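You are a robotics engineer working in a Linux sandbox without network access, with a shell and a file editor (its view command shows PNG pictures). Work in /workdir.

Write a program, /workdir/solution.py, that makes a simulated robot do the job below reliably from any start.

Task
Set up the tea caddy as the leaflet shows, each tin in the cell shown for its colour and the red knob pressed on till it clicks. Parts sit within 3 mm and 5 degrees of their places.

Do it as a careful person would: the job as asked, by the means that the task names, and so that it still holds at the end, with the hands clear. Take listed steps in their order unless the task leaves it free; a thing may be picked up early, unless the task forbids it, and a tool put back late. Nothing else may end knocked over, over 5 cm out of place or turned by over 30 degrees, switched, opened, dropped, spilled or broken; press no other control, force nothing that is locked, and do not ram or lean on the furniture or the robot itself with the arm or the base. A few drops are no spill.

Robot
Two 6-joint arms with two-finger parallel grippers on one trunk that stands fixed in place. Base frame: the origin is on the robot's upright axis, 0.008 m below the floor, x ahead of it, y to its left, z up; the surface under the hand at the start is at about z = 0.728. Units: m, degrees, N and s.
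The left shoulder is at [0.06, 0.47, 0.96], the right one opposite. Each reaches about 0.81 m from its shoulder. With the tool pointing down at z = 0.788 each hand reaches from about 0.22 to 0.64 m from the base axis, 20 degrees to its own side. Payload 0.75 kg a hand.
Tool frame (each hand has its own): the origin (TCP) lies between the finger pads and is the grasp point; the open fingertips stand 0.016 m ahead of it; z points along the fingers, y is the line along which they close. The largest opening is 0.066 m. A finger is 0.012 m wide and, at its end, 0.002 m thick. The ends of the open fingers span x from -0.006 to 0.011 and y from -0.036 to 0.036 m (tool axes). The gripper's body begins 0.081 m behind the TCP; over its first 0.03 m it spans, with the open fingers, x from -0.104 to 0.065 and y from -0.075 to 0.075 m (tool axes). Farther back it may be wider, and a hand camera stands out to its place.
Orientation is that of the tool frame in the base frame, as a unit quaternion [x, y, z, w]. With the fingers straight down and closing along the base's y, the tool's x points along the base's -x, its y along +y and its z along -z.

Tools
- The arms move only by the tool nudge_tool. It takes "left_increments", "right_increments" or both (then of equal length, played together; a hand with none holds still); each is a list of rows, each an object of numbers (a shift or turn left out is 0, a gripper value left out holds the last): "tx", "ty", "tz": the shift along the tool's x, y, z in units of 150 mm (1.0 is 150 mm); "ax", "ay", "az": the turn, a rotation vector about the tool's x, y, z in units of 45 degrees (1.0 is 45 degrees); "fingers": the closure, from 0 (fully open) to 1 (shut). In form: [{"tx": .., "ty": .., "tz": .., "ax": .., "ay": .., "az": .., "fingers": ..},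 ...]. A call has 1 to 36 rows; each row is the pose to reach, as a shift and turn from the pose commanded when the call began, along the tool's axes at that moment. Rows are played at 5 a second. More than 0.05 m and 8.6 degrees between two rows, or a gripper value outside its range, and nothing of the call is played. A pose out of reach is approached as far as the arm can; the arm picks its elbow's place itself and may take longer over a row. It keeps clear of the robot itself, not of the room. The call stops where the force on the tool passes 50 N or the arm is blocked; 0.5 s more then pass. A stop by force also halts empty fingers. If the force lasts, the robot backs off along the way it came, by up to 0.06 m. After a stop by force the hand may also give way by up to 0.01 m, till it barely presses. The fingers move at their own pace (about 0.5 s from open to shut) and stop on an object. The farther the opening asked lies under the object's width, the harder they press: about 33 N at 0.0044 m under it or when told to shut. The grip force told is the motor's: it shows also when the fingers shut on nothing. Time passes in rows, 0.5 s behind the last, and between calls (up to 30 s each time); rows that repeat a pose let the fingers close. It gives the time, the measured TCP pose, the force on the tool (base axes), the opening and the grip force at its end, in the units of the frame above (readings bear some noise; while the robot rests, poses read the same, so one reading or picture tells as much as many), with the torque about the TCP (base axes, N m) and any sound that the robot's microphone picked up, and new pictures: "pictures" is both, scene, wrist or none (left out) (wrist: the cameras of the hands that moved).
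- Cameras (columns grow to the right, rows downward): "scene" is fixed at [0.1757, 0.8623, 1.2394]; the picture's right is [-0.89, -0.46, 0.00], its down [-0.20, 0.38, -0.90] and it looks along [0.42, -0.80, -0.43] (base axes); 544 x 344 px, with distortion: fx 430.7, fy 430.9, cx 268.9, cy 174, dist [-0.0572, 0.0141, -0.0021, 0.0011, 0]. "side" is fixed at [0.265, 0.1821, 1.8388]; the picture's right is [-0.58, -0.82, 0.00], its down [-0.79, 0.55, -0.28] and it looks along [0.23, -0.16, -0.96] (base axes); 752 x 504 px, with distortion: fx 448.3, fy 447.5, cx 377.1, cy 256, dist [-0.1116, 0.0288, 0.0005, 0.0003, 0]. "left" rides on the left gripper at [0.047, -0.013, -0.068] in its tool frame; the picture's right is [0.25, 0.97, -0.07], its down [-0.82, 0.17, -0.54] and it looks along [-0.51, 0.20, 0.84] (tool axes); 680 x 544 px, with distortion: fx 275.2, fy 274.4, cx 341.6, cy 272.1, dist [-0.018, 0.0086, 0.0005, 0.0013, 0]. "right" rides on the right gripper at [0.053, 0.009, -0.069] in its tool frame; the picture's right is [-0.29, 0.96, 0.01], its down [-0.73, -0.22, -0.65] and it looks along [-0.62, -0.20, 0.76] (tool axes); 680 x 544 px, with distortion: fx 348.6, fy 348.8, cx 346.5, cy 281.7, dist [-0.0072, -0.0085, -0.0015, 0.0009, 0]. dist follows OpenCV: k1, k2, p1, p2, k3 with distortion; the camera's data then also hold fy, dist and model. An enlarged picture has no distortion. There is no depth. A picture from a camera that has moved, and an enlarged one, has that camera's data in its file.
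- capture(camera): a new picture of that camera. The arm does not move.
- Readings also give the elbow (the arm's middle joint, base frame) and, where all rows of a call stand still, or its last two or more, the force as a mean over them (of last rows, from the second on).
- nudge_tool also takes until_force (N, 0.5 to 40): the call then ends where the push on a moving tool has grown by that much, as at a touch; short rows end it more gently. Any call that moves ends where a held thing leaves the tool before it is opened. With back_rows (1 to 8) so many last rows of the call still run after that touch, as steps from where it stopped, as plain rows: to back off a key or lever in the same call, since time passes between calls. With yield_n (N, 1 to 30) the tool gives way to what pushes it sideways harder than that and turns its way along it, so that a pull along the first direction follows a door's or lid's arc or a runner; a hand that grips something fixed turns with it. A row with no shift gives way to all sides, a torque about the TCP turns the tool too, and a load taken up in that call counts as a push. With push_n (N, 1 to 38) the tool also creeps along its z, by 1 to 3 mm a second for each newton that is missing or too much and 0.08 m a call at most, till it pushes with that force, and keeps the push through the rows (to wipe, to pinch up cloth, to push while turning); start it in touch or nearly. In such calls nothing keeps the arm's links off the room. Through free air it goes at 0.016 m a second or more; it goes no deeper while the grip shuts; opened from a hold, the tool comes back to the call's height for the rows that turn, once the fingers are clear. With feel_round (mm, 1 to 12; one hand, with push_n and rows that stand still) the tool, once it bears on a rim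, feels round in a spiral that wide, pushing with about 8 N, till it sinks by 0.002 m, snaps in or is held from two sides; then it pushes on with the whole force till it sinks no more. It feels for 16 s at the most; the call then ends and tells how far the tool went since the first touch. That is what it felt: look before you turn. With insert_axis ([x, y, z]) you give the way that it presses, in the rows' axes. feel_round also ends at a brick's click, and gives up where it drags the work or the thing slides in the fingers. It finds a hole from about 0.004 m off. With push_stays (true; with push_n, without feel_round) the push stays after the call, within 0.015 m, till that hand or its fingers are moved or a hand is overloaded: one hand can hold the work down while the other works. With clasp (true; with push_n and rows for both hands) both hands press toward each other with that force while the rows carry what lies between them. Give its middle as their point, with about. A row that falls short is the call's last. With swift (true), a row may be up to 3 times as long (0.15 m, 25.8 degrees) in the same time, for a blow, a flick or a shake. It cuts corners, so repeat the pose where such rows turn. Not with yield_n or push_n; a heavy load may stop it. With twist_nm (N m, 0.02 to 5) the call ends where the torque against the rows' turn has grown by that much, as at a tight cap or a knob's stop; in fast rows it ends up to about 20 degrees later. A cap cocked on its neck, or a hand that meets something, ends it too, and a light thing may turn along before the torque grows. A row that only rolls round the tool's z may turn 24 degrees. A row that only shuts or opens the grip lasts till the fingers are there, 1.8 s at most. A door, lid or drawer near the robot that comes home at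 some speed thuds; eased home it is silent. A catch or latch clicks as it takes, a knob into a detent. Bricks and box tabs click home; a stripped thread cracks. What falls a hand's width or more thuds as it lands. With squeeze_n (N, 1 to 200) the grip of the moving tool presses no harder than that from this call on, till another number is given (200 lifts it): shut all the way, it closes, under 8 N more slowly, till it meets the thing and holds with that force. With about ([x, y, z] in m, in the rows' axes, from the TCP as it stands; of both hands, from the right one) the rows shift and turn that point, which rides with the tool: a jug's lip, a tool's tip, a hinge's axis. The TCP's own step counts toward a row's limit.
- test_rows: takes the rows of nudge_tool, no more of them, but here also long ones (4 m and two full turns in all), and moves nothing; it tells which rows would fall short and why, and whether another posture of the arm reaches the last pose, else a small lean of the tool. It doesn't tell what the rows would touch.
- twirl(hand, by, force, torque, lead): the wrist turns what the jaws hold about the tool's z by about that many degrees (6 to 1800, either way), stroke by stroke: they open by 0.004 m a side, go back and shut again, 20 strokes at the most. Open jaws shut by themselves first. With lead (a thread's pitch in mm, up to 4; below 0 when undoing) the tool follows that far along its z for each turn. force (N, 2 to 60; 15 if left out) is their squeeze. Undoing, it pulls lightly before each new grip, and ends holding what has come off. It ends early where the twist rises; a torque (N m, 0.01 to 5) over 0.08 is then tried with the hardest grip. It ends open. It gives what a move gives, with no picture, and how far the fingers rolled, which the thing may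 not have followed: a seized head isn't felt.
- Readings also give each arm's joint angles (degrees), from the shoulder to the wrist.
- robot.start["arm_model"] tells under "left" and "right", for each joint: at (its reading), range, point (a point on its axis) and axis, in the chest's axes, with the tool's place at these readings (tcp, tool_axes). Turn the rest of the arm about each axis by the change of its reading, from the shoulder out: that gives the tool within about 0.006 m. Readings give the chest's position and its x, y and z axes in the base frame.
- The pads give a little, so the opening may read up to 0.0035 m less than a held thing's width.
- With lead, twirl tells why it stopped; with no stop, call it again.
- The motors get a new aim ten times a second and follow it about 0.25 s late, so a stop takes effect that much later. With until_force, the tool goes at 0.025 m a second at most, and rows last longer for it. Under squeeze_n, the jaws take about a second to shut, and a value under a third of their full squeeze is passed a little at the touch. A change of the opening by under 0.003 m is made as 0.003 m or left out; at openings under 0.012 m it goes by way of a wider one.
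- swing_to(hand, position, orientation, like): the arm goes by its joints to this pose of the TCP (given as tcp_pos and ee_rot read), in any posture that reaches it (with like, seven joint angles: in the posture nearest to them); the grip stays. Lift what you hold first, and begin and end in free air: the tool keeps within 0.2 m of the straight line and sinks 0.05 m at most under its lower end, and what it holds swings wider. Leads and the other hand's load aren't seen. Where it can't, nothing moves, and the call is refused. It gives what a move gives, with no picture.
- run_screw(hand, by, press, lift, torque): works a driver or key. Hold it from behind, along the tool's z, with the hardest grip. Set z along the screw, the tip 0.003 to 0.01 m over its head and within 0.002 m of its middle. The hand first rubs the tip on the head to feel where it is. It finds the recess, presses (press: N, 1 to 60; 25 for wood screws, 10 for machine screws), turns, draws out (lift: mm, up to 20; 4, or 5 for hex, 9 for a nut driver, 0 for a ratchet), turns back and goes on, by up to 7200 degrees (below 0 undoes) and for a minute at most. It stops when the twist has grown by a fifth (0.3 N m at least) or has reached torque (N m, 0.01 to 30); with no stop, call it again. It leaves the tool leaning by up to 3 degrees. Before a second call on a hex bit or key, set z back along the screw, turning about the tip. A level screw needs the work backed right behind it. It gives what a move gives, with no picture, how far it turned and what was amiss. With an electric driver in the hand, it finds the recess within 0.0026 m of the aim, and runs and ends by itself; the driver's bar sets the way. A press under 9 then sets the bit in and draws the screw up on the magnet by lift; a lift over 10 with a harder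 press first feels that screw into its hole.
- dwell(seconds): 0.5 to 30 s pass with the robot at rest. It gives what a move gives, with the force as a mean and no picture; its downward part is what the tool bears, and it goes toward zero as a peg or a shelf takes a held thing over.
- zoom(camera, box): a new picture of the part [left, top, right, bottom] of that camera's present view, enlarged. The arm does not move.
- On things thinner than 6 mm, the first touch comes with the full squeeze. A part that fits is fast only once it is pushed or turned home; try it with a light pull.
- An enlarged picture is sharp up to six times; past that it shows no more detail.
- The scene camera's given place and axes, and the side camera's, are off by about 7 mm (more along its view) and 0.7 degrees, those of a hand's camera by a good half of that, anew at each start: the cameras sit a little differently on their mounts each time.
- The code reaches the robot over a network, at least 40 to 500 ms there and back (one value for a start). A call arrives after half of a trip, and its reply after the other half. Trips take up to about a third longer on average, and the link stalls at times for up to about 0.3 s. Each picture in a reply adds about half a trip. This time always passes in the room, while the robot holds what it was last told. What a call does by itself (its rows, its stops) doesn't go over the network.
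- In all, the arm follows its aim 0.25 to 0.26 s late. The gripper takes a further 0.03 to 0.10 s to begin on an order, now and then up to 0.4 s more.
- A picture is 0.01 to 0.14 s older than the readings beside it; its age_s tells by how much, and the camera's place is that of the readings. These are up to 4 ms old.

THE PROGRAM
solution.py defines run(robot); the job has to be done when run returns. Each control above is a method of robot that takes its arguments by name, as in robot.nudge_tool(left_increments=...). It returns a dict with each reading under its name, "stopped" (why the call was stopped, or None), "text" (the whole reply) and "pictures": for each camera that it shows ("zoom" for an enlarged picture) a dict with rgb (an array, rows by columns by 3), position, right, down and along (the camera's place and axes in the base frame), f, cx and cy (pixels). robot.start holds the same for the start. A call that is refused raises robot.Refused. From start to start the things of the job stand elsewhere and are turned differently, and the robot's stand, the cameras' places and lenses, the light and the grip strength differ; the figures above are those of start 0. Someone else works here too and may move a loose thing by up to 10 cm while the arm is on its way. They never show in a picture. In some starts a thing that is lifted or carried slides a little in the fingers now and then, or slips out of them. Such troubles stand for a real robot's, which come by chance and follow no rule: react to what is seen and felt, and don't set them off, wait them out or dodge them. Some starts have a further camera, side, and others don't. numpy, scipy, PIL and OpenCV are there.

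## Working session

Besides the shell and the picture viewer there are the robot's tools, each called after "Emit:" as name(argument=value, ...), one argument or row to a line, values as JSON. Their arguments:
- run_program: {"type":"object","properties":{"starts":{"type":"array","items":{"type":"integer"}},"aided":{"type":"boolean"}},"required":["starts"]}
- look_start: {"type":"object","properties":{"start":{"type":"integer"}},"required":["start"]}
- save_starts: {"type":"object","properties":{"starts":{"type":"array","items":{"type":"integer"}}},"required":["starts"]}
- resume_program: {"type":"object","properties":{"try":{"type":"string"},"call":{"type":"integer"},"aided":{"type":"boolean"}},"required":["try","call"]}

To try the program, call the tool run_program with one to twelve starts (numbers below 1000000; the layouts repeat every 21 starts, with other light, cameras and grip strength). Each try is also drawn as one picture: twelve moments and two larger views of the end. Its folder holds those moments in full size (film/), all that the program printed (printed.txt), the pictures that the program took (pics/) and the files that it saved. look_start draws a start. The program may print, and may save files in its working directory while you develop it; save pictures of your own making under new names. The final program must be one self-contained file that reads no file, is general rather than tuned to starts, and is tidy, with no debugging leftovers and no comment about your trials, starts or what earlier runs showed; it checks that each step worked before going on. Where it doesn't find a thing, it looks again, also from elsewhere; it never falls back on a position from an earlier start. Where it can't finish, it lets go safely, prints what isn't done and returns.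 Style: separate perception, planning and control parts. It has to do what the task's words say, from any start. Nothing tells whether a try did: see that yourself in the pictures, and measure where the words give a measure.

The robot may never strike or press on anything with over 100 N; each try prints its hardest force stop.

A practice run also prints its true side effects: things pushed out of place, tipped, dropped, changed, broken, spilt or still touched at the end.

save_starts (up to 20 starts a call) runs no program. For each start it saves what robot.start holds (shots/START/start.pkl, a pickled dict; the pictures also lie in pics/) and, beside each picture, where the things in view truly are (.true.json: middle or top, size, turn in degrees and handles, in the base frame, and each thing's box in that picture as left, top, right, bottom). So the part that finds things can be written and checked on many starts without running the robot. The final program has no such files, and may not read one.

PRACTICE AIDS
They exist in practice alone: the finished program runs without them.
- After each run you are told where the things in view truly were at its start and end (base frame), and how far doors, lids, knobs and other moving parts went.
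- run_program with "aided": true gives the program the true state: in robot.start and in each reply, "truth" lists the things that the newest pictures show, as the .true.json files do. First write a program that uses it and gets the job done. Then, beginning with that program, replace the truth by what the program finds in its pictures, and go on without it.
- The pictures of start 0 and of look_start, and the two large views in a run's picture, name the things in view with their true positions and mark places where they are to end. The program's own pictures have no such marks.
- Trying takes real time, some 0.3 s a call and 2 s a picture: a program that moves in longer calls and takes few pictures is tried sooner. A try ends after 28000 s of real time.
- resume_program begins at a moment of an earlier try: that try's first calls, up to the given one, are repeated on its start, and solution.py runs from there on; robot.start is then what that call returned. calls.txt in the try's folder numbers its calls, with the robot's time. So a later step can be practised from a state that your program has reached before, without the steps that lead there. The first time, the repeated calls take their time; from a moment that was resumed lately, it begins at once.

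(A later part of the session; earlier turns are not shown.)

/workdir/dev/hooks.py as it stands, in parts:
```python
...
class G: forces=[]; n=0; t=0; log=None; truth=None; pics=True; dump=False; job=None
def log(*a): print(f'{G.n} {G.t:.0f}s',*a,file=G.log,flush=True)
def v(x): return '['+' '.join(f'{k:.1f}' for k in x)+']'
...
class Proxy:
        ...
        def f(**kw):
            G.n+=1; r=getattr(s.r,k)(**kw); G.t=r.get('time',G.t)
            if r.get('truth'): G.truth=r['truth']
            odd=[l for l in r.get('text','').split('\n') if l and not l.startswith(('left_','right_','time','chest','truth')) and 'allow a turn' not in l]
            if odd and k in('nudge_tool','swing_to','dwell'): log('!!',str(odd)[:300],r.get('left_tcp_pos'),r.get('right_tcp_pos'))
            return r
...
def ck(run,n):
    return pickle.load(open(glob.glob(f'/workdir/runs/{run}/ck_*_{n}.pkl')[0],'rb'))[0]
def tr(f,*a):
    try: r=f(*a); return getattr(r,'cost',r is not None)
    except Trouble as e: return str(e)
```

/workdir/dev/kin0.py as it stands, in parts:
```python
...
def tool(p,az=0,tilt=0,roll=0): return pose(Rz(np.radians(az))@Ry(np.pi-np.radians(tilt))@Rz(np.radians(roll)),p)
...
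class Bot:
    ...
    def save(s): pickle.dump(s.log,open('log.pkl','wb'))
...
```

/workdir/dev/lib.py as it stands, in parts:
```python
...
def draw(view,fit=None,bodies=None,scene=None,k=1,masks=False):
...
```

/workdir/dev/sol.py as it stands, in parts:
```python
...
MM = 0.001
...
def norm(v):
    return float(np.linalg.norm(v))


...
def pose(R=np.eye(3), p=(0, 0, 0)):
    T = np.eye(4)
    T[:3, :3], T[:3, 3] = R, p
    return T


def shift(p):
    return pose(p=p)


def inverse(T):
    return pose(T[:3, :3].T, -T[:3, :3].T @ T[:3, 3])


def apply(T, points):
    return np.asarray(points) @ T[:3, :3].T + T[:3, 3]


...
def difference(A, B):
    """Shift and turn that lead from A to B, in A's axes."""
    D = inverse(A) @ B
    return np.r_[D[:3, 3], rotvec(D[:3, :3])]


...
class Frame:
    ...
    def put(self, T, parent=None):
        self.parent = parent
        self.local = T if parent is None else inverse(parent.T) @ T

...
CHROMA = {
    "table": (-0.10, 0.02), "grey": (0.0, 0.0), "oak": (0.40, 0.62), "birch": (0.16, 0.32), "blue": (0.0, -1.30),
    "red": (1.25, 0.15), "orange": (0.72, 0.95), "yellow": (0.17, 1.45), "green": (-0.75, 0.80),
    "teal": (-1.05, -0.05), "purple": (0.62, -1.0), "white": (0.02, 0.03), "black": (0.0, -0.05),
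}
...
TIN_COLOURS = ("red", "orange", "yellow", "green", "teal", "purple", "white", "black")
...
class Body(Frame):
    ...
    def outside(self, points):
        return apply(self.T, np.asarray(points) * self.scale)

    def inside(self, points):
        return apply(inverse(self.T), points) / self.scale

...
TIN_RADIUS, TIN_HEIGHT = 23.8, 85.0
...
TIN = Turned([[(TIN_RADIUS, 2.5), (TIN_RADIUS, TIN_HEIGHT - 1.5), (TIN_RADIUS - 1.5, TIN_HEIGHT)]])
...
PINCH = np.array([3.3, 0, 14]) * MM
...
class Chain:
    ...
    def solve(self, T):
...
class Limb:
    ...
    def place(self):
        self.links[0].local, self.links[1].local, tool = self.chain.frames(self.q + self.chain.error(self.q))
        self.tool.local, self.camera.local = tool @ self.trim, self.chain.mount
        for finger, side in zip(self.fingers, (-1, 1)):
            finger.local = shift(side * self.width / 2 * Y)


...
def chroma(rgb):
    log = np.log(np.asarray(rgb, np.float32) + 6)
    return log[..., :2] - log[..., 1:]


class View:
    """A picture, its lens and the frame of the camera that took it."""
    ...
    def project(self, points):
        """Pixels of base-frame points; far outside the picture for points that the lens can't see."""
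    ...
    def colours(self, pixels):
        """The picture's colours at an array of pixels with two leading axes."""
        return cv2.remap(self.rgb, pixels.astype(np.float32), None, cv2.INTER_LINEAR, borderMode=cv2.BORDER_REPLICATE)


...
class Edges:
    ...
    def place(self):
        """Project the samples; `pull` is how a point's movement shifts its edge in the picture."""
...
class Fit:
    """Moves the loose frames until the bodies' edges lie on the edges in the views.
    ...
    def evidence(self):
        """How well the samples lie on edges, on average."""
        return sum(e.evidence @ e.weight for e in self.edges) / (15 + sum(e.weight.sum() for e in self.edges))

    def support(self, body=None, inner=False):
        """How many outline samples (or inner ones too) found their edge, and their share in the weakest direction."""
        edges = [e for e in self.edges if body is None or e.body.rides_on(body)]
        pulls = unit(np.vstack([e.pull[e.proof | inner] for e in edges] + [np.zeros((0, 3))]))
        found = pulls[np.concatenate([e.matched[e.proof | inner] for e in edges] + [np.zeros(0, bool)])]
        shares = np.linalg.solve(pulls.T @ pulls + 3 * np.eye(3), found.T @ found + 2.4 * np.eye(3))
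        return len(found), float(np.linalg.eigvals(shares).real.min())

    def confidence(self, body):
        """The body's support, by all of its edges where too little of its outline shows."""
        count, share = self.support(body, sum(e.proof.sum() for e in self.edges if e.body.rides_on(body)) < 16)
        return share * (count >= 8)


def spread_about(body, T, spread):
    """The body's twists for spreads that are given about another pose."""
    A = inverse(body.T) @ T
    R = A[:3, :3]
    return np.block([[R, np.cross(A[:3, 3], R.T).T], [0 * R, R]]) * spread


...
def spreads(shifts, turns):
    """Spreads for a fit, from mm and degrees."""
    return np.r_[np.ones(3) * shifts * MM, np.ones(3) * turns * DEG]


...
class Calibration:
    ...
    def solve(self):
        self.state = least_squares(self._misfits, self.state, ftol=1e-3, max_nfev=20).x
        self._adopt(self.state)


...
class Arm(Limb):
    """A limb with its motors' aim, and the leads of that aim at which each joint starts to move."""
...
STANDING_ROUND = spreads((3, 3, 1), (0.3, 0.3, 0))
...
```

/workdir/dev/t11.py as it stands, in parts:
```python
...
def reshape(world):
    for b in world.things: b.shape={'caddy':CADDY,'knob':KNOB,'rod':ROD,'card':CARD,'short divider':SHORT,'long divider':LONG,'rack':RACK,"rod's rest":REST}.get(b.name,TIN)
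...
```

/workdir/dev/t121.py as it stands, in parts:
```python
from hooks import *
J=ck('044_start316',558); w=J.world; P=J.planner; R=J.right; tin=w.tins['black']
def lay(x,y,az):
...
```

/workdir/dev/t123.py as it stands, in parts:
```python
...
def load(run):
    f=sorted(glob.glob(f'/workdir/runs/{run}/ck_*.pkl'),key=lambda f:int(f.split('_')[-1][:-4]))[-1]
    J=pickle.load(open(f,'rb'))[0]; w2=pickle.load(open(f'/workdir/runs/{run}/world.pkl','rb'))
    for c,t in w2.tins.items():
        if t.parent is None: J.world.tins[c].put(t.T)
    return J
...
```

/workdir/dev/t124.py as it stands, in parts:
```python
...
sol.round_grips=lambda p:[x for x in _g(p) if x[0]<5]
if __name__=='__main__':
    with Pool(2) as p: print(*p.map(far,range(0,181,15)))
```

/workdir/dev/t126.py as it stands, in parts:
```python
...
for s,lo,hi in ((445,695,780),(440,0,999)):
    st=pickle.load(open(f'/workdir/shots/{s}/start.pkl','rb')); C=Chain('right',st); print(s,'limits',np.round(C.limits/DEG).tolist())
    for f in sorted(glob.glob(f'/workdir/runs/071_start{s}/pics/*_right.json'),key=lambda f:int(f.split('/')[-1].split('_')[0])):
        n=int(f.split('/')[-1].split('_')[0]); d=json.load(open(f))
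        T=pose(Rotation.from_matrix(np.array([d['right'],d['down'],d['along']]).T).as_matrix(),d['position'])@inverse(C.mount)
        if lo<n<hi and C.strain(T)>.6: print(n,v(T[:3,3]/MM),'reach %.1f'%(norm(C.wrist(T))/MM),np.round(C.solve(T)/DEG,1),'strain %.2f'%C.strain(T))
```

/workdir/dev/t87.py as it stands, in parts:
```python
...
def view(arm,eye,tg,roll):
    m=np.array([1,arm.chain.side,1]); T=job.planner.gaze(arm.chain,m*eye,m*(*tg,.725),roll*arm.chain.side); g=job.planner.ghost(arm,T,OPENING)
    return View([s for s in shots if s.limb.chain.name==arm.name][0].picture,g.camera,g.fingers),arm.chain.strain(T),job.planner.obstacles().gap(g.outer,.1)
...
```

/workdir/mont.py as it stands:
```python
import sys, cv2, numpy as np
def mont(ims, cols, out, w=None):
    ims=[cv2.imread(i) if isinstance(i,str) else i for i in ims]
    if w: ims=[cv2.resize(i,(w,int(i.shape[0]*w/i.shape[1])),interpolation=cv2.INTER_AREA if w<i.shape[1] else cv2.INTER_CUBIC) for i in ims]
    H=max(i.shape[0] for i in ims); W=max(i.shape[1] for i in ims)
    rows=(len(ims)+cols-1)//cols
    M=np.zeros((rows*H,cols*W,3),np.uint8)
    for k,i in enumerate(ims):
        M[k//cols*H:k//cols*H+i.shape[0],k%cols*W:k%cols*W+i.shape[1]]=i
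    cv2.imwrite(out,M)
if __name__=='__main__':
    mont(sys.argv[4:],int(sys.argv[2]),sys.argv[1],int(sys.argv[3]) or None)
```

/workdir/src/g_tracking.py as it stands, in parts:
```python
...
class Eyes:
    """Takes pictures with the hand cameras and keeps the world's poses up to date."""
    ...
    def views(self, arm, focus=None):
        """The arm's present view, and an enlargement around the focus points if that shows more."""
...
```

View /workdir/v/a.png

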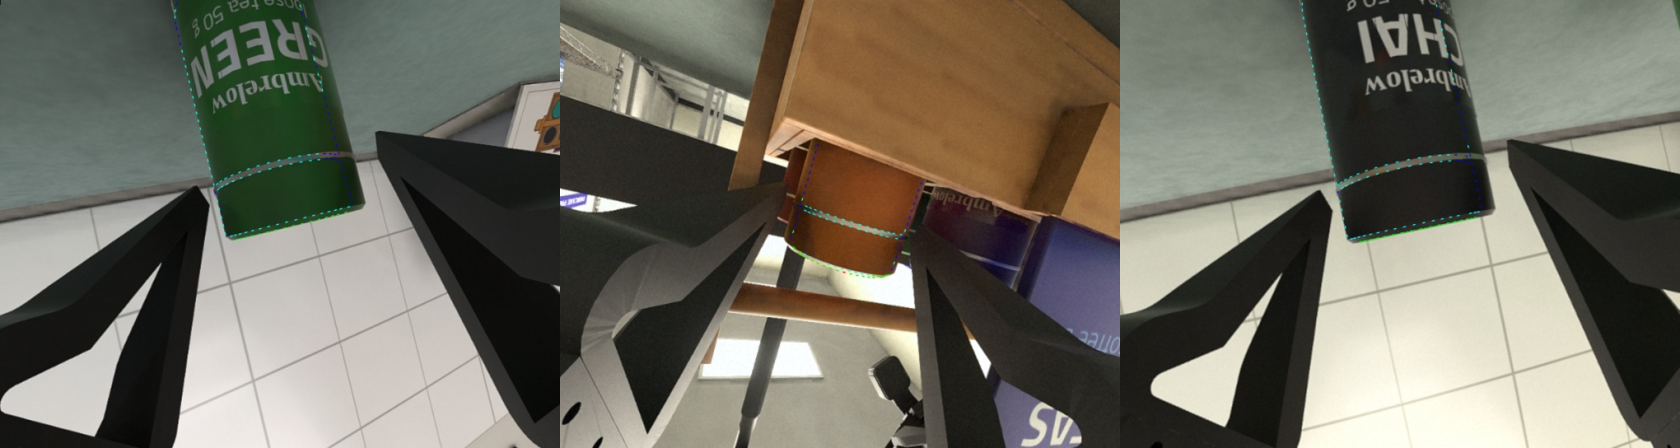

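```bash
cd /workdir/dev && sed -n 1,30p ../src/g_tracking.py; sed -n '/^class World/,/def seats/p' ../src/d_world.py | head -70; cat > t127.py <<'EOF'
from hooks import *
import json
from PIL import Image
G.log=sys.stdout; G.pics=False
def pic(s,n):
    d=json.load(open(f'/workdir/runs/071_start{s}/pics/{n}_right.json')); d={k:np.array(x) if isinstance(x,list) else x for k,x in d.items()}
    d['rgb']=np.array(Image.open(f'/workdir/runs/071_start{s}/pics/{n}_right.png').convert('RGB')); return d
for s,colour,scale,ns in ((445,'green',1.046,(709,726,740,756)),(440,'orange',.946,(319,))):
    st=pickle.load(open(f'/workdir/shots/{s}/start.pkl','rb'))
    for n in ns:
        J=ck('044_start316',558); w=J.world; R=Arm('right',st); C=R.chain; d=pic(s,n)
        T=pose(Rotation.from_matrix(np.array([d['right'],d['down'],d['along']]).T).as_matrix(),d['position'])@inverse(C.mount)
        R.q=C.solve(T); R.width=.066; R.place(); tin=w.tins[colour]; tin.scale=scale
        for b in list(w.known):
            if b is not tin and b.parent is None: b.put(shift((5,5,0)))
        p=apply(T,PINCH); w.table=p[2]+.018-TIN_HEIGHT*MM*scale; tin.put(shift((p[0],p[1],w.table)))
        E=Eyes(None,w,[R]); views=[View(d,R.camera,R.fingers)]
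        for sp in (spreads((1.5,1.5,3),(2,2,0)),spreads(1,(1,1,0)),spreads(.5,(.5,.5,0))): f=Fit([(views[0],tin)],[*w.known,w.trunk],{tin:sp})
        a=draw(views[0],f); before=tin.T; print('==',s,n,'conf %.2f'%f.confidence(tin))
        tr(E.track,views,{tin:.4*STANDING_ROUND},(),.2); print('   moved',v(difference(before,tin.T)/U))
        mont([a,draw(views[0],bodies=[tin])],2,f'/workdir/v/r{n}.jpg')
EOF
python3 t127.py
```

```text
# =============================================================================
# Perception: following things that are known, held or have slipped
# =============================================================================

class Unseen(Trouble):
    """A thing isn't where it was thought to be."""

    def __init__(self, body):
        super().__init__(f"the {body.name} isn't where it was expected")
        self.body = body


class Eyes:
    """Takes pictures with the hand cameras and keeps the world's poses up to date."""

    def __init__(self, robot, world, arms):
        self.robot, self.world, self.arms = robot, world, arms

    def _other(self, arm):
        return self.arms[arm is self.arms[0]]

    def shot(self, arm):
        return Shot(self.robot.capture(camera=arm.name)["pictures"][arm.name], arm, self._other(arm))

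    def views(self, arm, focus=None):
        """The arm's present view, and an enlargement around the focus points if that shows more."""
        masks = arm.fingers + self._other(arm).bodies
        views = [View(self.robot.capture(camera=arm.name)["pictures"][arm.name], arm.camera, masks)]
class World:
    """What is known of the things on the table. They count as lost until they have been found."""

    def __init__(self):
        self.things, self.table, self.scale = [], TABLE_GUESS, 1.0
        self.trunk = Body("trunk", TRUNK, "grey", pose())
        self.caddy, self.rack = self._add("caddy", CADDY, "oak"), self._add("rack", RACK, "grey")
        self.shorts = [self._add("short divider", SHORT, "birch") for _ in range(3)]
        self.long, self.card = self._add("long divider", LONG, "birch"), self._add("card", CARD, "blue")
        self.plates = [*self.shorts, self.long, self.card]
        for plate in self.plates:
            plate.parent = self.rack
        self.rod, self.rest = self._add("rod", ROD, "oak"), self._add("rod's rest", REST, "grey")
        self.tins = {colour: self._add(colour + " tin", TIN, colour) for colour in TIN_COLOURS}
        self.knob = self._add("knob", KNOB, "red")

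    def _add(self, name, shape, colour):
        self.things.append(Body(name, shape, colour, pose(turn(-Z * np.pi / 2))))
        self.things[-1].lost = True
        return self.things[-1]

    def measure(self):
        """The caddy tells the table's height and the size of all parts."""
        self.table, self.scale = self.caddy.p[2], self.caddy.scale
        for body in self.things:
            body.scale = self.scale

    @property
    def known(self):
        return [body for body in self.things if not body.lost]

    @property
    def missing(self):
        return [body for body in self.things if body.lost]

    @property
    def small(self):
        """The tins and the knob, as far as they are loose on the table."""
        return [body for body in self.known if body.shape in (TIN, KNOB) and body.parent is None]

    @property
    def floor(self):
        """The hands stay above this height: over everything while something isn't found."""
        return self.table + (0.19 if self.missing else 0)

    def group(self, body):
        return [b for b in self.things if b.rides_on(body)]

    def lose(self, body):
        body.put(body.T)
        for b in self.group(body):
            b.lost = True

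    def seat(self, x, y, z=FLOOR, yaw=0):
        return pose(turn(Z * yaw * DEG), np.array([x, y, z]) * MM * self.scale)

    def seats(self, shape):
== 445 709 conf 0.49
0 0s   fit trial | green tin 0 0.80 [0.0 -0.0 0.0 0.0 -0.0 0.0] | hand  [0.0 0.0 0.0 -0.0 0.0 0.0]
0 0s   fit trial | green tin 0 0.80 [9.5 0.9 0.4 -0.2 0.1 0.0] | hand  [0.7 0.3 -0.3 -0.1 -0.0 0.1]
   moved [9.5 0.9 0.4 -0.2 0.1 0.0]
== 445 726 conf 0.52
0 0s   fit trial | green tin 0 0.80 [0.0 0.0 0.0 0.0 -0.0 -0.0] | hand  [0.0 0.0 0.0 -0.0 0.0 0.0]
0 0s   fit trial | green tin 0 0.80 [9.5 0.8 0.4 -0.2 0.1 -0.0] | hand  [0.7 0.3 -0.3 -0.1 -0.0 0.1]
   moved [9.5 0.8 0.4 -0.2 0.1 -0.0]
== 445 740 conf 0.50
0 0s   fit trial | green tin 0 0.80 [0.0 0.0 0.0 0.0 -0.0 0.0] | hand  [0.0 -0.0 0.0 -0.0 0.0 0.0]
0 0s   fit trial | green tin 0 0.80 [9.7 0.7 0.3 -0.2 0.0 -0.0] | hand  [0.6 0.3 -0.4 -0.1 0.0 0.1]
   moved [9.7 0.7 0.3 -0.2 0.0 -0.0]
== 445 756 conf 0.42
0 0s   fit trial | green tin 0 0.80 [-0.0 -0.0 -0.0 -0.0 0.0 -0.0] | hand  [-0.0 -0.0 -0.0 0.0 -0.0 -0.0]
0 0s   fit trial | green tin 0 0.80 [0.0 -0.0 -0.0 -0.0 0.0 -0.0] | hand  [-0.0 0.0 -0.0 0.0 -0.0 -0.0]
   moved [-0.0 -0.0 -0.0 -0.0 0.0 -0.0]
== 440 319 conf 0.22
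0 0s   fit trial | orange tin 0 0.80 [-0.1 -0.1 0.0 -0.0 0.0 0.0] | hand  [-0.0 0.0 0.1 0.0 -0.1 -0.0]
0 0s   fit trial | orange tin 0 0.80 [-0.2 -0.3 0.1 -0.1 0.1 -0.0] | hand  [0.0 0.0 0.0 -0.0 -0.1 0.0]
   moved [-0.1 -0.1 0.0 -0.0 0.0 0.0]
```

```bash
cd /workdir && python3 mont.py v/a.png 1 1000 v/r709.jpg v/r756.jpg v/r319.jpg
```

```text
(no output)
```

View /workdir/v/a.png

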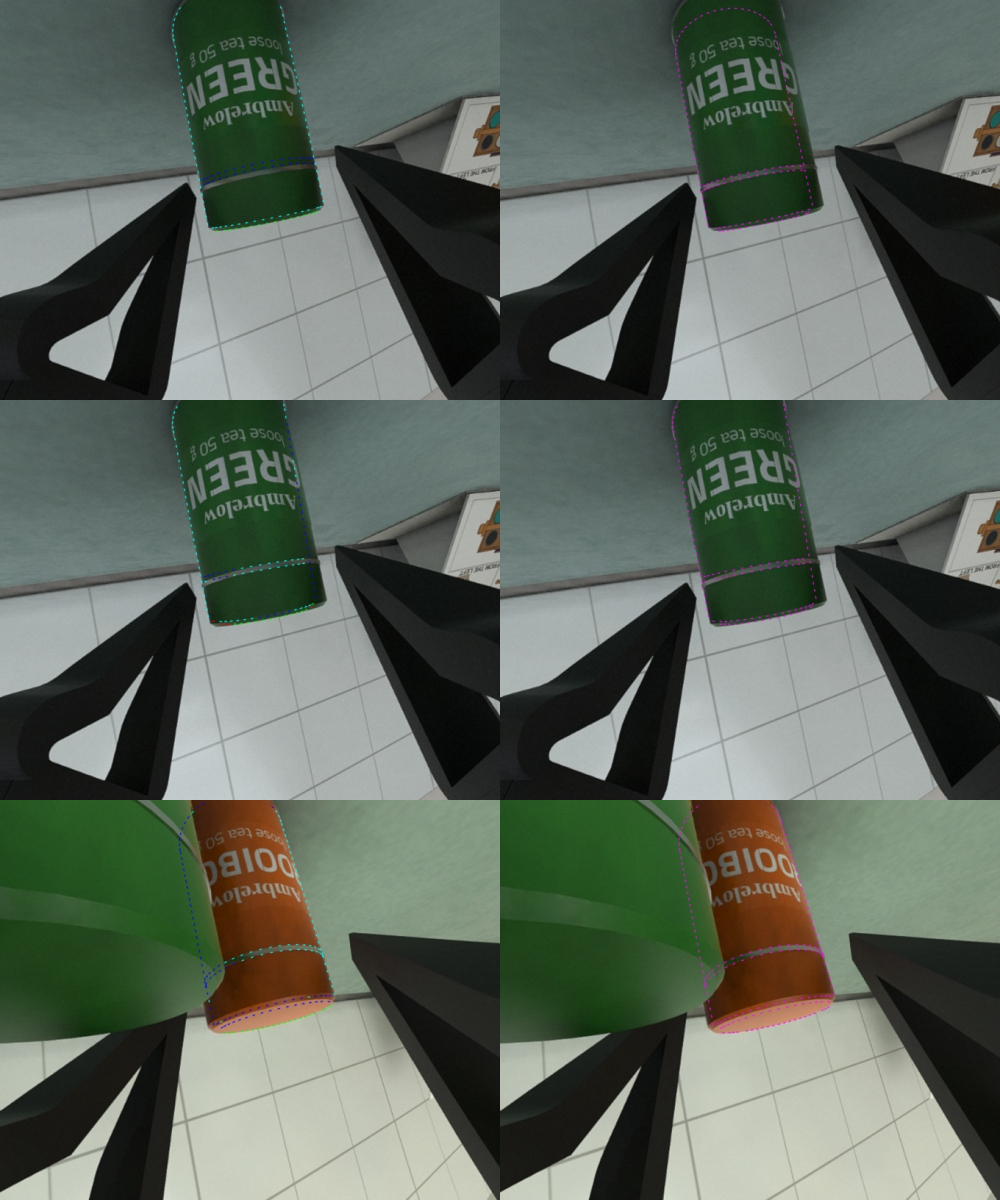

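```bash
cd /workdir && grep -n "TIN" src/c_parts.py | cut -c1-200; sed -n '/^class Turned/,/^class Frame/p' src/b_shapes.py | head -75; sed -n '/^class View/,/^def \|^class Edges/p' src/e_vision.py | head -50; python3 - <<'EOF'
from PIL import Image
a=Image.open('/workdir/runs/071_start445/pics/709_right.png').crop((215,0,465,330)).resize((750,990),Image.BICUBIC)
b=Image.open('/workdir/runs/071_start440/pics/319_right.png').crop((230,0,480,330)).resize((750,990),Image.BICUBIC)
W=Image.new('RGB',(1500,990)); W.paste(a,(0,0)); W.paste(b,(750,0)); W.save('/workdir/v/a.png')
EOF
```

```text
7:TIN_RADIUS, TIN_HEIGHT = 23.8, 85.0
48:TIN = Turned([[(TIN_RADIUS, 2.5), (TIN_RADIUS, TIN_HEIGHT - 1.5), (TIN_RADIUS - 1.5, TIN_HEIGHT)]])
49:TIN.add_band(TIN_RADIUS + 0.2, 65.7, 67.5)
class Turned(Shape):
    """A body of revolution about z; each section is a convex profile of (radius, z) points."""

    def __init__(self, sections, spacing=3.0):
        angle = np.linspace(0, 2 * np.pi, 16, endpoint=False)
        super().__init__([[(r * np.cos(a), r * np.sin(a), z) for r, z in s for a in angle] for s in sections])
        self.sections, self.spacing = [np.array(s) * MM for s in sections], spacing * MM

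    def add_band(self, radius, low, high):
        """Add the two borders of a bright band."""
        angle = np.linspace(0, 2 * np.pi, 48, endpoint=False)[:, None]
        radial = np.cos(angle) * X + np.sin(angle) * Y
        self.paint = np.vstack([np.stack([(radius * radial + z * Z) * MM, np.cross(Z, radial), 0 * radial + toward], 1)
                                for z, toward in ((low, Z), (high, -Z))])

    def edge_samples(self, eye):
        samples = []
        for profile in self.sections:
            steps = np.diff(np.vstack([(0, profile[0, 1]), profile, (0, profile[-1, 1])]), axis=0)
            normals = unit(np.c_[steps[:, 1], -steps[:, 0]])
            for k, (r, z) in enumerate(profile):
                angle = np.linspace(0, 2 * np.pi, int(2 * np.pi * r / self.spacing) + 6, endpoint=False)[:, None]
                radial = np.cos(angle) * X + np.sin(angle) * Y
                points = r * radial + z * Z
                below, above = (n[0] * radial + n[1] * Z for n in normals[k:k + 2])
                seen = (((eye - points) * below).sum(1) > 0) | (((eye - points) * above).sum(1) > 0)
                samples.append(np.stack([points, np.cross(Z, radial), unit(below + above)], 1)[seen])
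            for (r, z0), (r1, z1) in zip(profile, profile[1:]):
                if r == r1 and norm(eye[:2]) > 1.02 * r:
                    for side in (-1, 1):
                        out = turn(Z * (np.arctan2(eye[1], eye[0]) + side * np.arccos(r / norm(eye[:2])))) @ X
                        heights = np.arange(z0 + self.spacing / 2, z1, self.spacing)
                        samples.append(np.reshape([(r * out + z * Z, Z, out) for z in heights], (-1, 3, 3)))
        return np.vstack(samples)


class Body(Frame):
    def __init__(self, name, shape, colour, local, scale=1.0, parent=None):
        super().__init__(local, parent)
        self.name, self.shape, self.colour, self.scale = name, shape, colour, scale
        self.lost = False

    @property
    def upright(self):
        return self.T[2, 2] > 0.9

    @property
    def middle(self):
        return self.outside(self.shape.centre)

    @property
    def bottom(self):
        return self.outside(self.shape.vertices)[:, 2].min()

    def flipped(self, T):
        """The pose T with the body turned upside down about its middle."""
        middle = shift(self.shape.centre * self.scale)
        return T @ middle @ pose(turn(X * np.pi)) @ inverse(middle)

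    def copy_at(self, local, parent=None):
        return Body(self.name, self.shape, self.colour, local, self.scale, parent)

    def at(self, x, y, z):
        """The point with these nominal coordinates (mm), in the base frame."""
        return apply(self.T, np.array([x, y, z]) * MM * self.scale)

    def outside(self, points):
        return apply(self.T, np.asarray(points) * self.scale)

    def inside(self, points):
        return apply(inverse(self.T), points) / self.scale

    def distance(self, points):
        return self.shape.distance(self.inside(points)) * self.scale
class View:
    """A picture, its lens and the frame of the camera that took it."""

    def __init__(self, picture, camera, masks=()):
        self.rgb, self.camera, self.masks = np.ascontiguousarray(picture["rgb"]), camera, list(masks)
        self.focal = np.array([picture["f"], picture.get("fy", picture["f"])])
        self.middle = np.array([picture["cx"], picture["cy"]]) - 0.5
        self.dist = np.array(picture.get("dist", np.zeros(5)), float)
        self.size = np.array(self.rgb.shape[1::-1])

    def project(self, points):
        """Pixels of base-frame points; far outside the picture for points that the lens can't see."""
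        q = apply(inverse(self.camera.T), points)
        x, y = np.moveaxis(q[..., :2] / np.maximum(q[..., 2:], 1e-4), -1, 0)
        k1, k2, p1, p2, k3 = self.dist
        r = x * x + y * y
        bent = r < 4
        gain = 1 + bent * r * (k1 + r * (k2 + r * k3))
        return np.stack([x * gain + bent * (2 * p1 * x * y + p2 * (r + 2 * x * x)),
                         y * gain + bent * (p1 * (r + 2 * y * y) + 2 * p2 * x * y)], -1) * self.focal + self.middle

    def rays(self, pixels):
        flat = ((np.asarray(pixels, float) - self.middle) / self.focal).reshape(-1, 1, 2)
        flat = cv2.undistortPoints(flat, np.eye(3), self.dist)[:, 0]
        return unit(np.c_[flat, np.ones(len(flat))]) @ self.camera.T[:3, :3].T

    def holds(self, pixels, margin=3):
        return np.all((pixels > margin) & (pixels < self.size - 1 - margin), axis=-1)

    def colours(self, pixels):
        """The picture's colours at an array of pixels with two leading axes."""
        return cv2.remap(self.rgb, pixels.astype(np.float32), None, cv2.INTER_LINEAR, borderMode=cv2.BORDER_REPLICATE)


def first_hits(eye, points, bodies):
```

View /workdir/v/a.png

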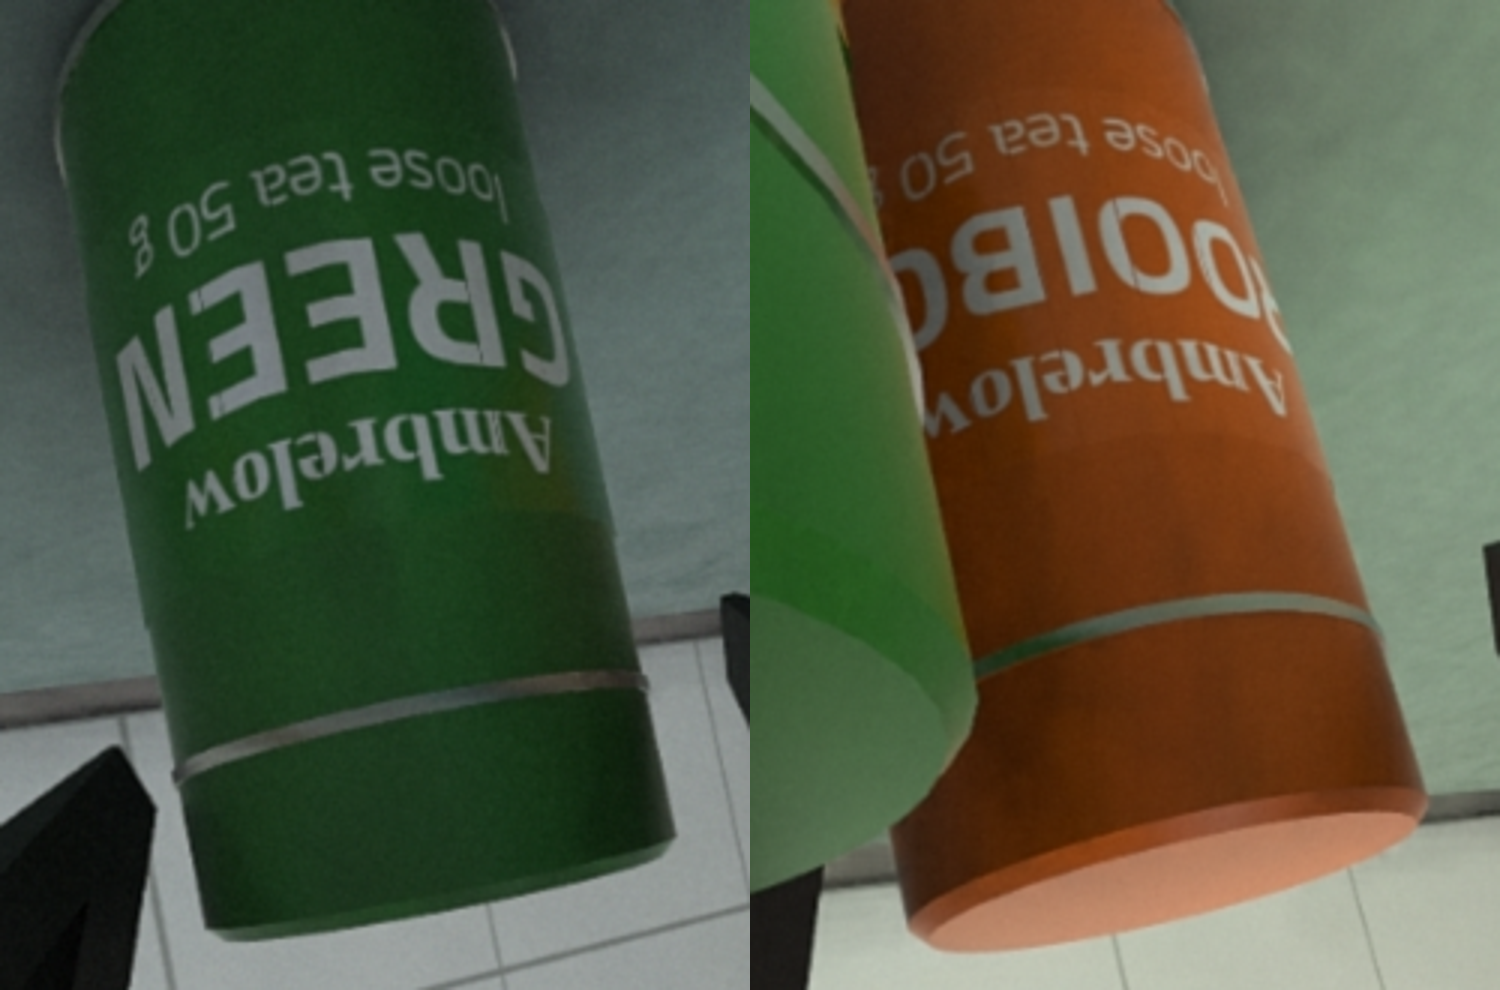

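```bash
cd /workdir/dev && cat > t128.py <<'EOF'
from hooks import *
import json,re,os
from PIL import Image
G.log=sys.stdout; G.pics=False
def pic(run,n):
    d=json.load(open(f'{run}/pics/{n:03d}_right.json')); d={k:np.array(x) if isinstance(x,list) else x for k,x in d.items()}
    d['rgb']=np.array(Image.open(f'{run}/pics/{n:03d}_right.png').convert('RGB')); return d
def cases(side=True):
    for f in sorted(glob.glob('/workdir/runs/0[3-7]*/log.txt')):
        last=None
        for l in open(f):
            m=re.match(r'(\d+) \d+s\s+fit reach_for \| (\w+) tin (\d+) ',l)
            if m: last=m
            elif ' TAKE right' in l and 'tin' in l and last:
                if (last[3]=='0')==side and os.path.exists(f'{os.path.dirname(f)}/pics/{int(last[1]):03d}_right.png'): yield os.path.dirname(f),int(last[1]),last[2]
                last=None
def scene(run,n,colour):
    J=pickle.load(open(sorted(glob.glob(run+'/ck_*.pkl'),key=lambda f:int(f.split('_')[-1][:-4]))[0],'rb'))[0]
    R=J.right; C=R.chain; d=pic(run,n); d0=json.load(open(f'{run}/pics/000_right.json'))
    cam=lambda d:pose(Rotation.from_matrix(np.array([d['right'],d['down'],d['along']]).T).as_matrix(),d['position'])
    R.q=C.solve(cam(d)@inverse(getattr(C,'given_mount',C.mount))); R.width=.066; R.trim=pose(); R.place()
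    p=apply(R.tool.T,PINCH); sc=J.world.scale
    return R,View(d,R.camera,R.fingers),Body('tin',TIN,colour,shift((p[0],p[1],p[2]+.018-TIN_HEIGHT*MM*sc)),sc)
if __name__=='__main__':
    paint=TIN.paint; TIN.paint=paint[:0]; rows=[]
    for run,n,c in cases():
        try: R,view,tin=scene(run,n,c)
        except Exception as e: print(run,n,repr(e)[:60]); continue
        T0=tin.T; best=(0,None,0)
        for dz in (-4,0,4):
            tin.put(shift(dz*MM*Z)@T0)
            for sp in (spreads((2,2,2),(.3,.3,0)),spreads(.7,(.2,.2,0))): f=Fit([(view,tin)],[tin],{tin:sp})
            best=max(best,(f.evidence(),tin.T,f.support(tin,True)[1]),key=lambda b:b[0])
        tin.put(best[1]); e=tin.inside(view.camera.p); a0=np.arctan2(e[1],e[0]); A=a0+np.linspace(-.7,.7,41); zs=np.arange(61,73,.1)
        P=np.array([[(24*np.cos(a),24*np.sin(a),z) for a in A] for z in zs])*MM
        col=view.colours(view.project(tin.outside(P.reshape(-1,3))).reshape(len(zs),len(A),2)).astype(float)
        prof=np.median(np.linalg.norm(col-np.median(col,0),axis=2),1); on=zs[prof>prof.max()/2]
        if best[2]>.7 and 1<np.ptp(on)<2.6: rows.append((tin.scale,on.min(),on.max(),best[2]))
    rows=np.array(sorted(rows)); print(len(rows))
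    for lo,hi in((.9,.95),(.95,.98),(.98,1.02),(1.02,1.05),(1.05,1.1)):
        r=rows[(rows[:,0]>=lo)&(rows[:,0]<hi)]
        if len(r): m=np.median(r,0); print(len(r),'scale %.3f band %.2f %.2f (sd %.2f)  real mm under top %.2f %.2f'%(m[0],m[1],m[2],r[:,1].std(),(85-m[1])*m[0],(85-m[2])*m[0]))
EOF
sed -n 22,28p ../src/d_kinematics.py; time python3 t128.py
```

```text
        self.offsets, self.sag = np.zeros(6), np.zeros(6)
        self.mount = inverse(self.forward(self.read(start))) @ camera_pose(start["pictures"][name])
        self.palm = palm_shape(self.mount[:3, 3])

    def frames(self, q):
        """The poses of upper arm, forearm and tool."""
        waist = turn(Z * q[0])
1
1 scale 1.052 band 67.70 69.00 (sd 0.00)  real mm under top 18.19 16.83
real	0m1.126s
user	0m1.050s
sys	0m0.036s
```

```bash
cd /workdir && for r in 032_start4 044_start319 063_start403 064_start395 068_start11 070_start1 066_start424 065_start411 062_start389 060_start361; do echo $r $(ls runs/$r/pics 2>/dev/null | wc -l) $(ls runs/$r | wc -l); done; df -h /workdir | tail -1; grep -o '"name": "green tea tin"[^}]*' shots/{4,5,3,0}/pics/000_side.true.json | cut -c1-260; head -c 600 shots/4/pics/000_side.true.json
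```

```text
032_start4 520 142
044_start319 666 199
063_start403 730 209
064_start395 802 219
068_start11 260 69
070_start1 156 43
066_start424 668 6
065_start411 598 6
062_start389 608 6
060_start361 0 0
/dev/vda        252G   54G   28G  66% /
shots/4/pics/000_side.true.json:"name": "green tea tin", "centre": [0.718, -0.124, 0.774], "size": [0.05, 0.05, 0.089], "yaw": -73.0, "tilt": 0, "foot_top_z": [0.73, 0.819], "box": [448, 121, 477, 157]
shots/5/pics/000_side.true.json:"name": "green tea tin", "centre": [0.69, -0.16, 0.768], "size": [0.048, 0.048, 0.085], "yaw": -83.0, "tilt": 0, "foot_top_z": [0.726, 0.811], "box": [459, 193, 481, 217]
shots/3/pics/000_side.true.json:"name": "green tea tin", "centre": [0.391, -0.284, 0.757], "size": [0.045, 0.045, 0.08], "yaw": -118.0, "tilt": 0, "foot_top_z": [0.717, 0.796], "box": [573, 291, 606, 321]
shots/0/pics/000_side.true.json:"name": "green tea tin", "centre": [0.694, -0.243, 0.774], "size": [0.051, 0.051, 0.09], "yaw": -101.0, "tilt": 0, "foot_top_z": [0.728, 0.819], "box": [403, 135, 424, 169]
{"time_s": 0.0, "things": [{"name": "tea caddy", "centre": [0.621, 0.12, 0.812], "size": [0.309, 0.164, 0.165], "yaw": -84.0, "tilt": 0, "foot_top_z": [0.73, 0.894], "box": [271, 149, 432, 246]}, {"name": "short divider", "centre": [0.428, 0.393, 0.761], "size": [0.138, 0.005, 0.046], "yaw": -72.0, "tilt": 0, "foot_top_z": [0.738, 0.784], "box": [201, 281, 268, 310]}, {"name": "short divider", "centre": [0.467, 0.406, 0.761], "size": [0.138, 0.005, 0.046], "yaw": -72.0, "tilt": 0, "foot_top_z": [0.738, 0.784], "box": [194, 263, 261, 292]}, {"name": "short divider", "centre": [0.507, 0.419, 0.7ls: cannot access 'runs/060_start361': No such file or directory
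```

Emit:
save_starts(
  starts=[434,435,436,437,438,439,441,443,444,463,423,424,425,426,427,428,429,430,431,432],
)

```text
shots/434: start.pkl, pics/000_scene.true.json, pics/000_right.true.json, pics/000_left.true.json, pics/000_side.true.json
shots/435: start.pkl, pics/000_scene.true.json, pics/000_right.true.json, pics/000_left.true.json, pics/000_side.true.json
shots/436: start.pkl, pics/000_scene.true.json, pics/000_right.true.json, pics/000_left.true.json, pics/000_side.true.json
shots/437: start.pkl, pics/000_scene.true.json, pics/000_right.true.json, pics/000_left.true.json, pics/000_side.true.json
shots/438: start.pkl, pics/000_scene.true.json, pics/000_right.true.json, pics/000_left.true.json, pics/000_side.true.json
shots/439: start.pkl, pics/000_scene.true.json, pics/000_right.true.json, pics/000_left.true.json, pics/000_side.true.json
shots/441: start.pkl, pics/000_scene.true.json, pics/000_right.true.json, pics/000_left.true.json, pics/000_side.true.json
shots/443: start.pkl, pics/000_scene.true.json, pics/000_right.true.json, pics/000_left.true.json, pics/000_side.true.json
shots/444: start.pkl, pics/000_scene.true.json, pics/000_right.true.json, pics/000_left.true.json, pics/000_side.true.json
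shots/463: start.pkl, pics/000_scene.true.json, pics/000_right.true.json, pics/000_left.true.json, pics/000_side.true.json
shots/423: start.pkl, pics/000_scene.true.json, pics/000_right.true.json, pics/000_left.true.json, pics/000_side.true.json
shots/424: start.pkl, pics/000_scene.true.json, pics/000_right.true.json, pics/000_left.true.json, pics/000_side.true.json
shots/425: start.pkl, pics/000_scene.true.json, pics/000_right.true.json, pics/000_left.true.json, pics/000_side.true.json
shots/426: start.pkl, pics/000_scene.true.json, pics/000_right.true.json, pics/000_left.true.json, pics/000_side.true.json
shots/427: start.pkl, pics/000_scene.true.json, pics/000_right.true.json, pics/000_left.true.json, pics/000_side.true.json
shots/428: start.pkl, pics/000_scene.true.json, pics/000_right.true.json, pics/000_left.true.json, pics/000_side.true.json
shots/429: start.pkl, pics/000_scene.true.json, pics/000_right.true.json, pics/000_left.true.json, pics/000_side.true.json
shots/430: start.pkl, pics/000_scene.true.json, pics/000_right.true.json, pics/000_left.true.json, pics/000_side.true.json
shots/431: start.pkl, pics/000_scene.true.json, pics/000_right.true.json, pics/000_left.true.json, pics/000_side.true.json
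shots/432: start.pkl, pics/000_scene.true.json, pics/000_right.true.json, pics/000_left.true.json, pics/000_side.true.json
```

```bash
cd /workdir/dev && cat > t128.py <<'EOF'
from hooks import *
import json,re,os
from PIL import Image
G.log=open(os.devnull,'w'); G.pics=False
cam=lambda d:pose(Rotation.from_matrix(np.array([d['right'],d['down'],d['along']]).T).as_matrix(),d['position'])
def cases():
    for run in sorted(glob.glob('/workdir/runs/071_*')+glob.glob('/workdir/runs/066_*')):
        s=run.split('start')[1]
        if not os.path.exists(f'/workdir/shots/{s}'): continue
        st=pickle.load(open(f'/workdir/shots/{s}/start.pkl','rb')); th=json.load(open(f'/workdir/shots/{s}/pics/000_side.true.json'))['things'][0]
        sc,table=th['size'][0]/.295,th['foot_top_z'][0]
        for f in sorted(glob.glob(run+'/pics/*_right.json')):
            d={k:np.array(x) if isinstance(x,list) else x for k,x in json.load(open(f)).items()}
            if d['position'][2]<table+.135 and d['along'][2]>-.55 and d['position'][0]>.36:
                R=Arm('right',st); R.q=R.chain.solve(cam(d)@inverse(R.chain.mount)); R.width=.066; R.place()
                d['rgb']=np.array(Image.open(f[:-4]+'png').convert('RGB')); view=View(d,R.camera,R.fingers); p=apply(R.tool.T,PINCH)
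                ch=chroma(np.median(view.colours(view.project(p+np.outer(np.linspace(.004,.012,9),Z))[None]).astype(float),1))[0]
                c=min(TIN_COLOURS,key=lambda c:norm(ch-CHROMA[c]))
                yield f'{s}/{f.split("/")[-1][:-11]}',R,view,Body('tin',TIN,c,shift((p[0],p[1],p[2]+.018-TIN_HEIGHT*MM*sc)),sc)
def outline_fit(view,tin):
    paint=TIN.paint; TIN.paint=paint[:0]; T0=tin.T; best=(0,T0,0)
    for d in itertools.product((-4,4),(-4,4),(-3,3)):
        tin.put(shift(np.array(d)*MM)@T0)
        for sp in (spreads(2.5,(2,2,0)),spreads(.7,(.7,.7,0))): f=Fit([(view,tin)],[tin],{tin:spread_about(tin,tin.T@shift(.07*Z),sp)})
        best=max(best,(f.evidence(),tin.T,f.support(tin,True)[1]),key=lambda b:b[0])
    tin.put(best[1]); TIN.paint=paint; return best[2]
if __name__=='__main__':
    rows=[]; keep=[]
    for name,R,view,tin in cases():
        q=outline_fit(view,tin); e=tin.inside(view.camera.p); A=np.arctan2(e[1],e[0])+np.linspace(-.7,.7,41); zs=np.arange(61,73,.1)
        P=np.array([[(24*np.cos(a),24*np.sin(a),z) for a in A] for z in zs])*MM
        col=view.colours(view.project(tin.outside(P.reshape(-1,3))).reshape(len(zs),len(A),2)).astype(float)
        prof=np.median(np.linalg.norm(col-np.median(col,0),axis=2),1); on=zs[prof>=prof.max()/2]
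        if q>.65 and 1<np.ptp(on)<2.6: rows.append((tin.scale,on.min(),on.max(),q,name,tin.colour)); keep.append((name,R,view,tin))
    for r in sorted(rows): print('scale %.3f band %.1f %.1f q %.2f %s %s'%r,' real mm under top %.1f %.1f'%((85-r[1])*r[0],(85-r[2])*r[0]))
    pickle.dump(keep,open('/tmp/sides.pkl','wb'))
EOF
time python3 t128.py
```

```text
scale 0.929 band 67.9 69.4 q 0.92 427/332 orange  real mm under top 15.9 14.5
scale 0.929 band 67.9 69.5 q 0.94 427/474 white  real mm under top 15.9 14.4
scale 0.936 band 67.8 69.2 q 0.93 444/618 red  real mm under top 16.1 14.8
scale 0.936 band 67.8 69.3 q 0.94 423/357 orange  real mm under top 16.1 14.7
scale 0.936 band 67.9 69.3 q 0.87 444/349 orange  real mm under top 16.0 14.7
scale 0.939 band 67.7 69.2 q 0.94 439/382 black  real mm under top 16.2 14.8
scale 0.939 band 67.8 69.3 q 0.93 439/509 red  real mm under top 16.2 14.7
scale 0.939 band 67.9 69.3 q 0.87 439/289 yellow  real mm under top 16.1 14.7
scale 0.942 band 68.0 69.4 q 0.91 436/304 orange  real mm under top 16.0 14.7
scale 0.949 band 67.8 69.2 q 0.89 440/555 green  real mm under top 16.3 15.0
scale 0.949 band 67.9 69.3 q 0.90 440/340 orange  real mm under top 16.2 14.9
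scale 0.959 band 67.8 69.3 q 0.94 434/375 white  real mm under top 16.5 15.1
scale 0.963 band 67.8 69.5 q 0.94 426/581 yellow  real mm under top 16.6 14.9
scale 0.976 band 67.9 69.5 q 0.94 430/414 white  real mm under top 16.7 15.1
scale 0.986 band 67.6 69.3 q 0.92 437/531 red  real mm under top 17.2 15.5
scale 0.986 band 67.8 69.2 q 0.91 437/573 green  real mm under top 17.0 15.6
scale 1.003 band 67.6 69.6 q 0.91 425/636 teal  real mm under top 17.5 15.5
scale 1.003 band 67.9 69.2 q 0.91 425/544 white  real mm under top 17.2 15.9
scale 1.003 band 67.9 69.3 q 0.84 425/356 orange  real mm under top 17.2 15.8
scale 1.020 band 67.8 69.3 q 0.90 443/331 white  real mm under top 17.5 16.0
scale 1.024 band 67.7 69.2 q 0.94 428/566 red  real mm under top 17.7 16.2
scale 1.024 band 67.8 69.3 q 0.91 428/370 orange  real mm under top 17.6 16.1
scale 1.047 band 67.8 69.2 q 0.93 445/641 red  real mm under top 18.0 16.5
scale 1.047 band 67.8 69.3 q 0.95 424/360 orange  real mm under top 18.0 16.4
scale 1.047 band 67.9 69.3 q 0.91 424/476 white  real mm under top 17.9 16.4
scale 1.047 band 67.9 69.3 q 0.92 445/797 green  real mm under top 17.9 16.4
scale 1.047 band 67.9 69.4 q 0.92 445/382 orange  real mm under top 17.9 16.3
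scale 1.047 band 68.1 69.4 q 0.92 424/569 green  real mm under top 17.7 16.3
scale 1.047 band 68.1 69.5 q 0.92 445/740 green  real mm under top 17.7 16.2
scale 1.047 band 68.1 69.5 q 0.93 445/531 black  real mm under top 17.7 16.2
scale 1.047 band 68.1 69.5 q 0.93 445/726 green  real mm under top 17.7 16.2
scale 1.047 band 68.1 69.6 q 0.92 445/756 green  real mm under top 17.7 16.1
scale 1.047 band 68.2 69.6 q 0.92 445/709 green  real mm under top 17.6 16.1
scale 1.054 band 67.8 69.4 q 0.86 435/612 teal  real mm under top 18.1 16.4
scale 1.054 band 68.1 69.6 q 0.94 429/438 white  real mm under top 17.8 16.2
scale 1.058 band 67.8 69.3 q 0.91 431/452 white  real mm under top 18.2 16.6
scale 1.058 band 67.9 69.3 q 0.95 431/330 orange  real mm under top 18.1 16.6
scale 1.064 band 67.9 69.3 q 0.74 463/388 orange  real mm under top 18.2 16.7
scale 1.064 band 67.9 69.3 q 0.91 463/487 white  real mm under top 18.2 16.7
scale 1.064 band 67.9 69.3 q 0.93 463/588 green  real mm under top 18.2 16.7
scale 1.064 band 68.0 69.4 q 0.93 441/294 orange  real mm under top 18.1 16.6
scale 1.064 band 68.1 69.5 q 0.66 463/505 white  real mm under top 18.0 16.5
real	0m18.899s
user	0m17.236s
sys	0m0.243s
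```

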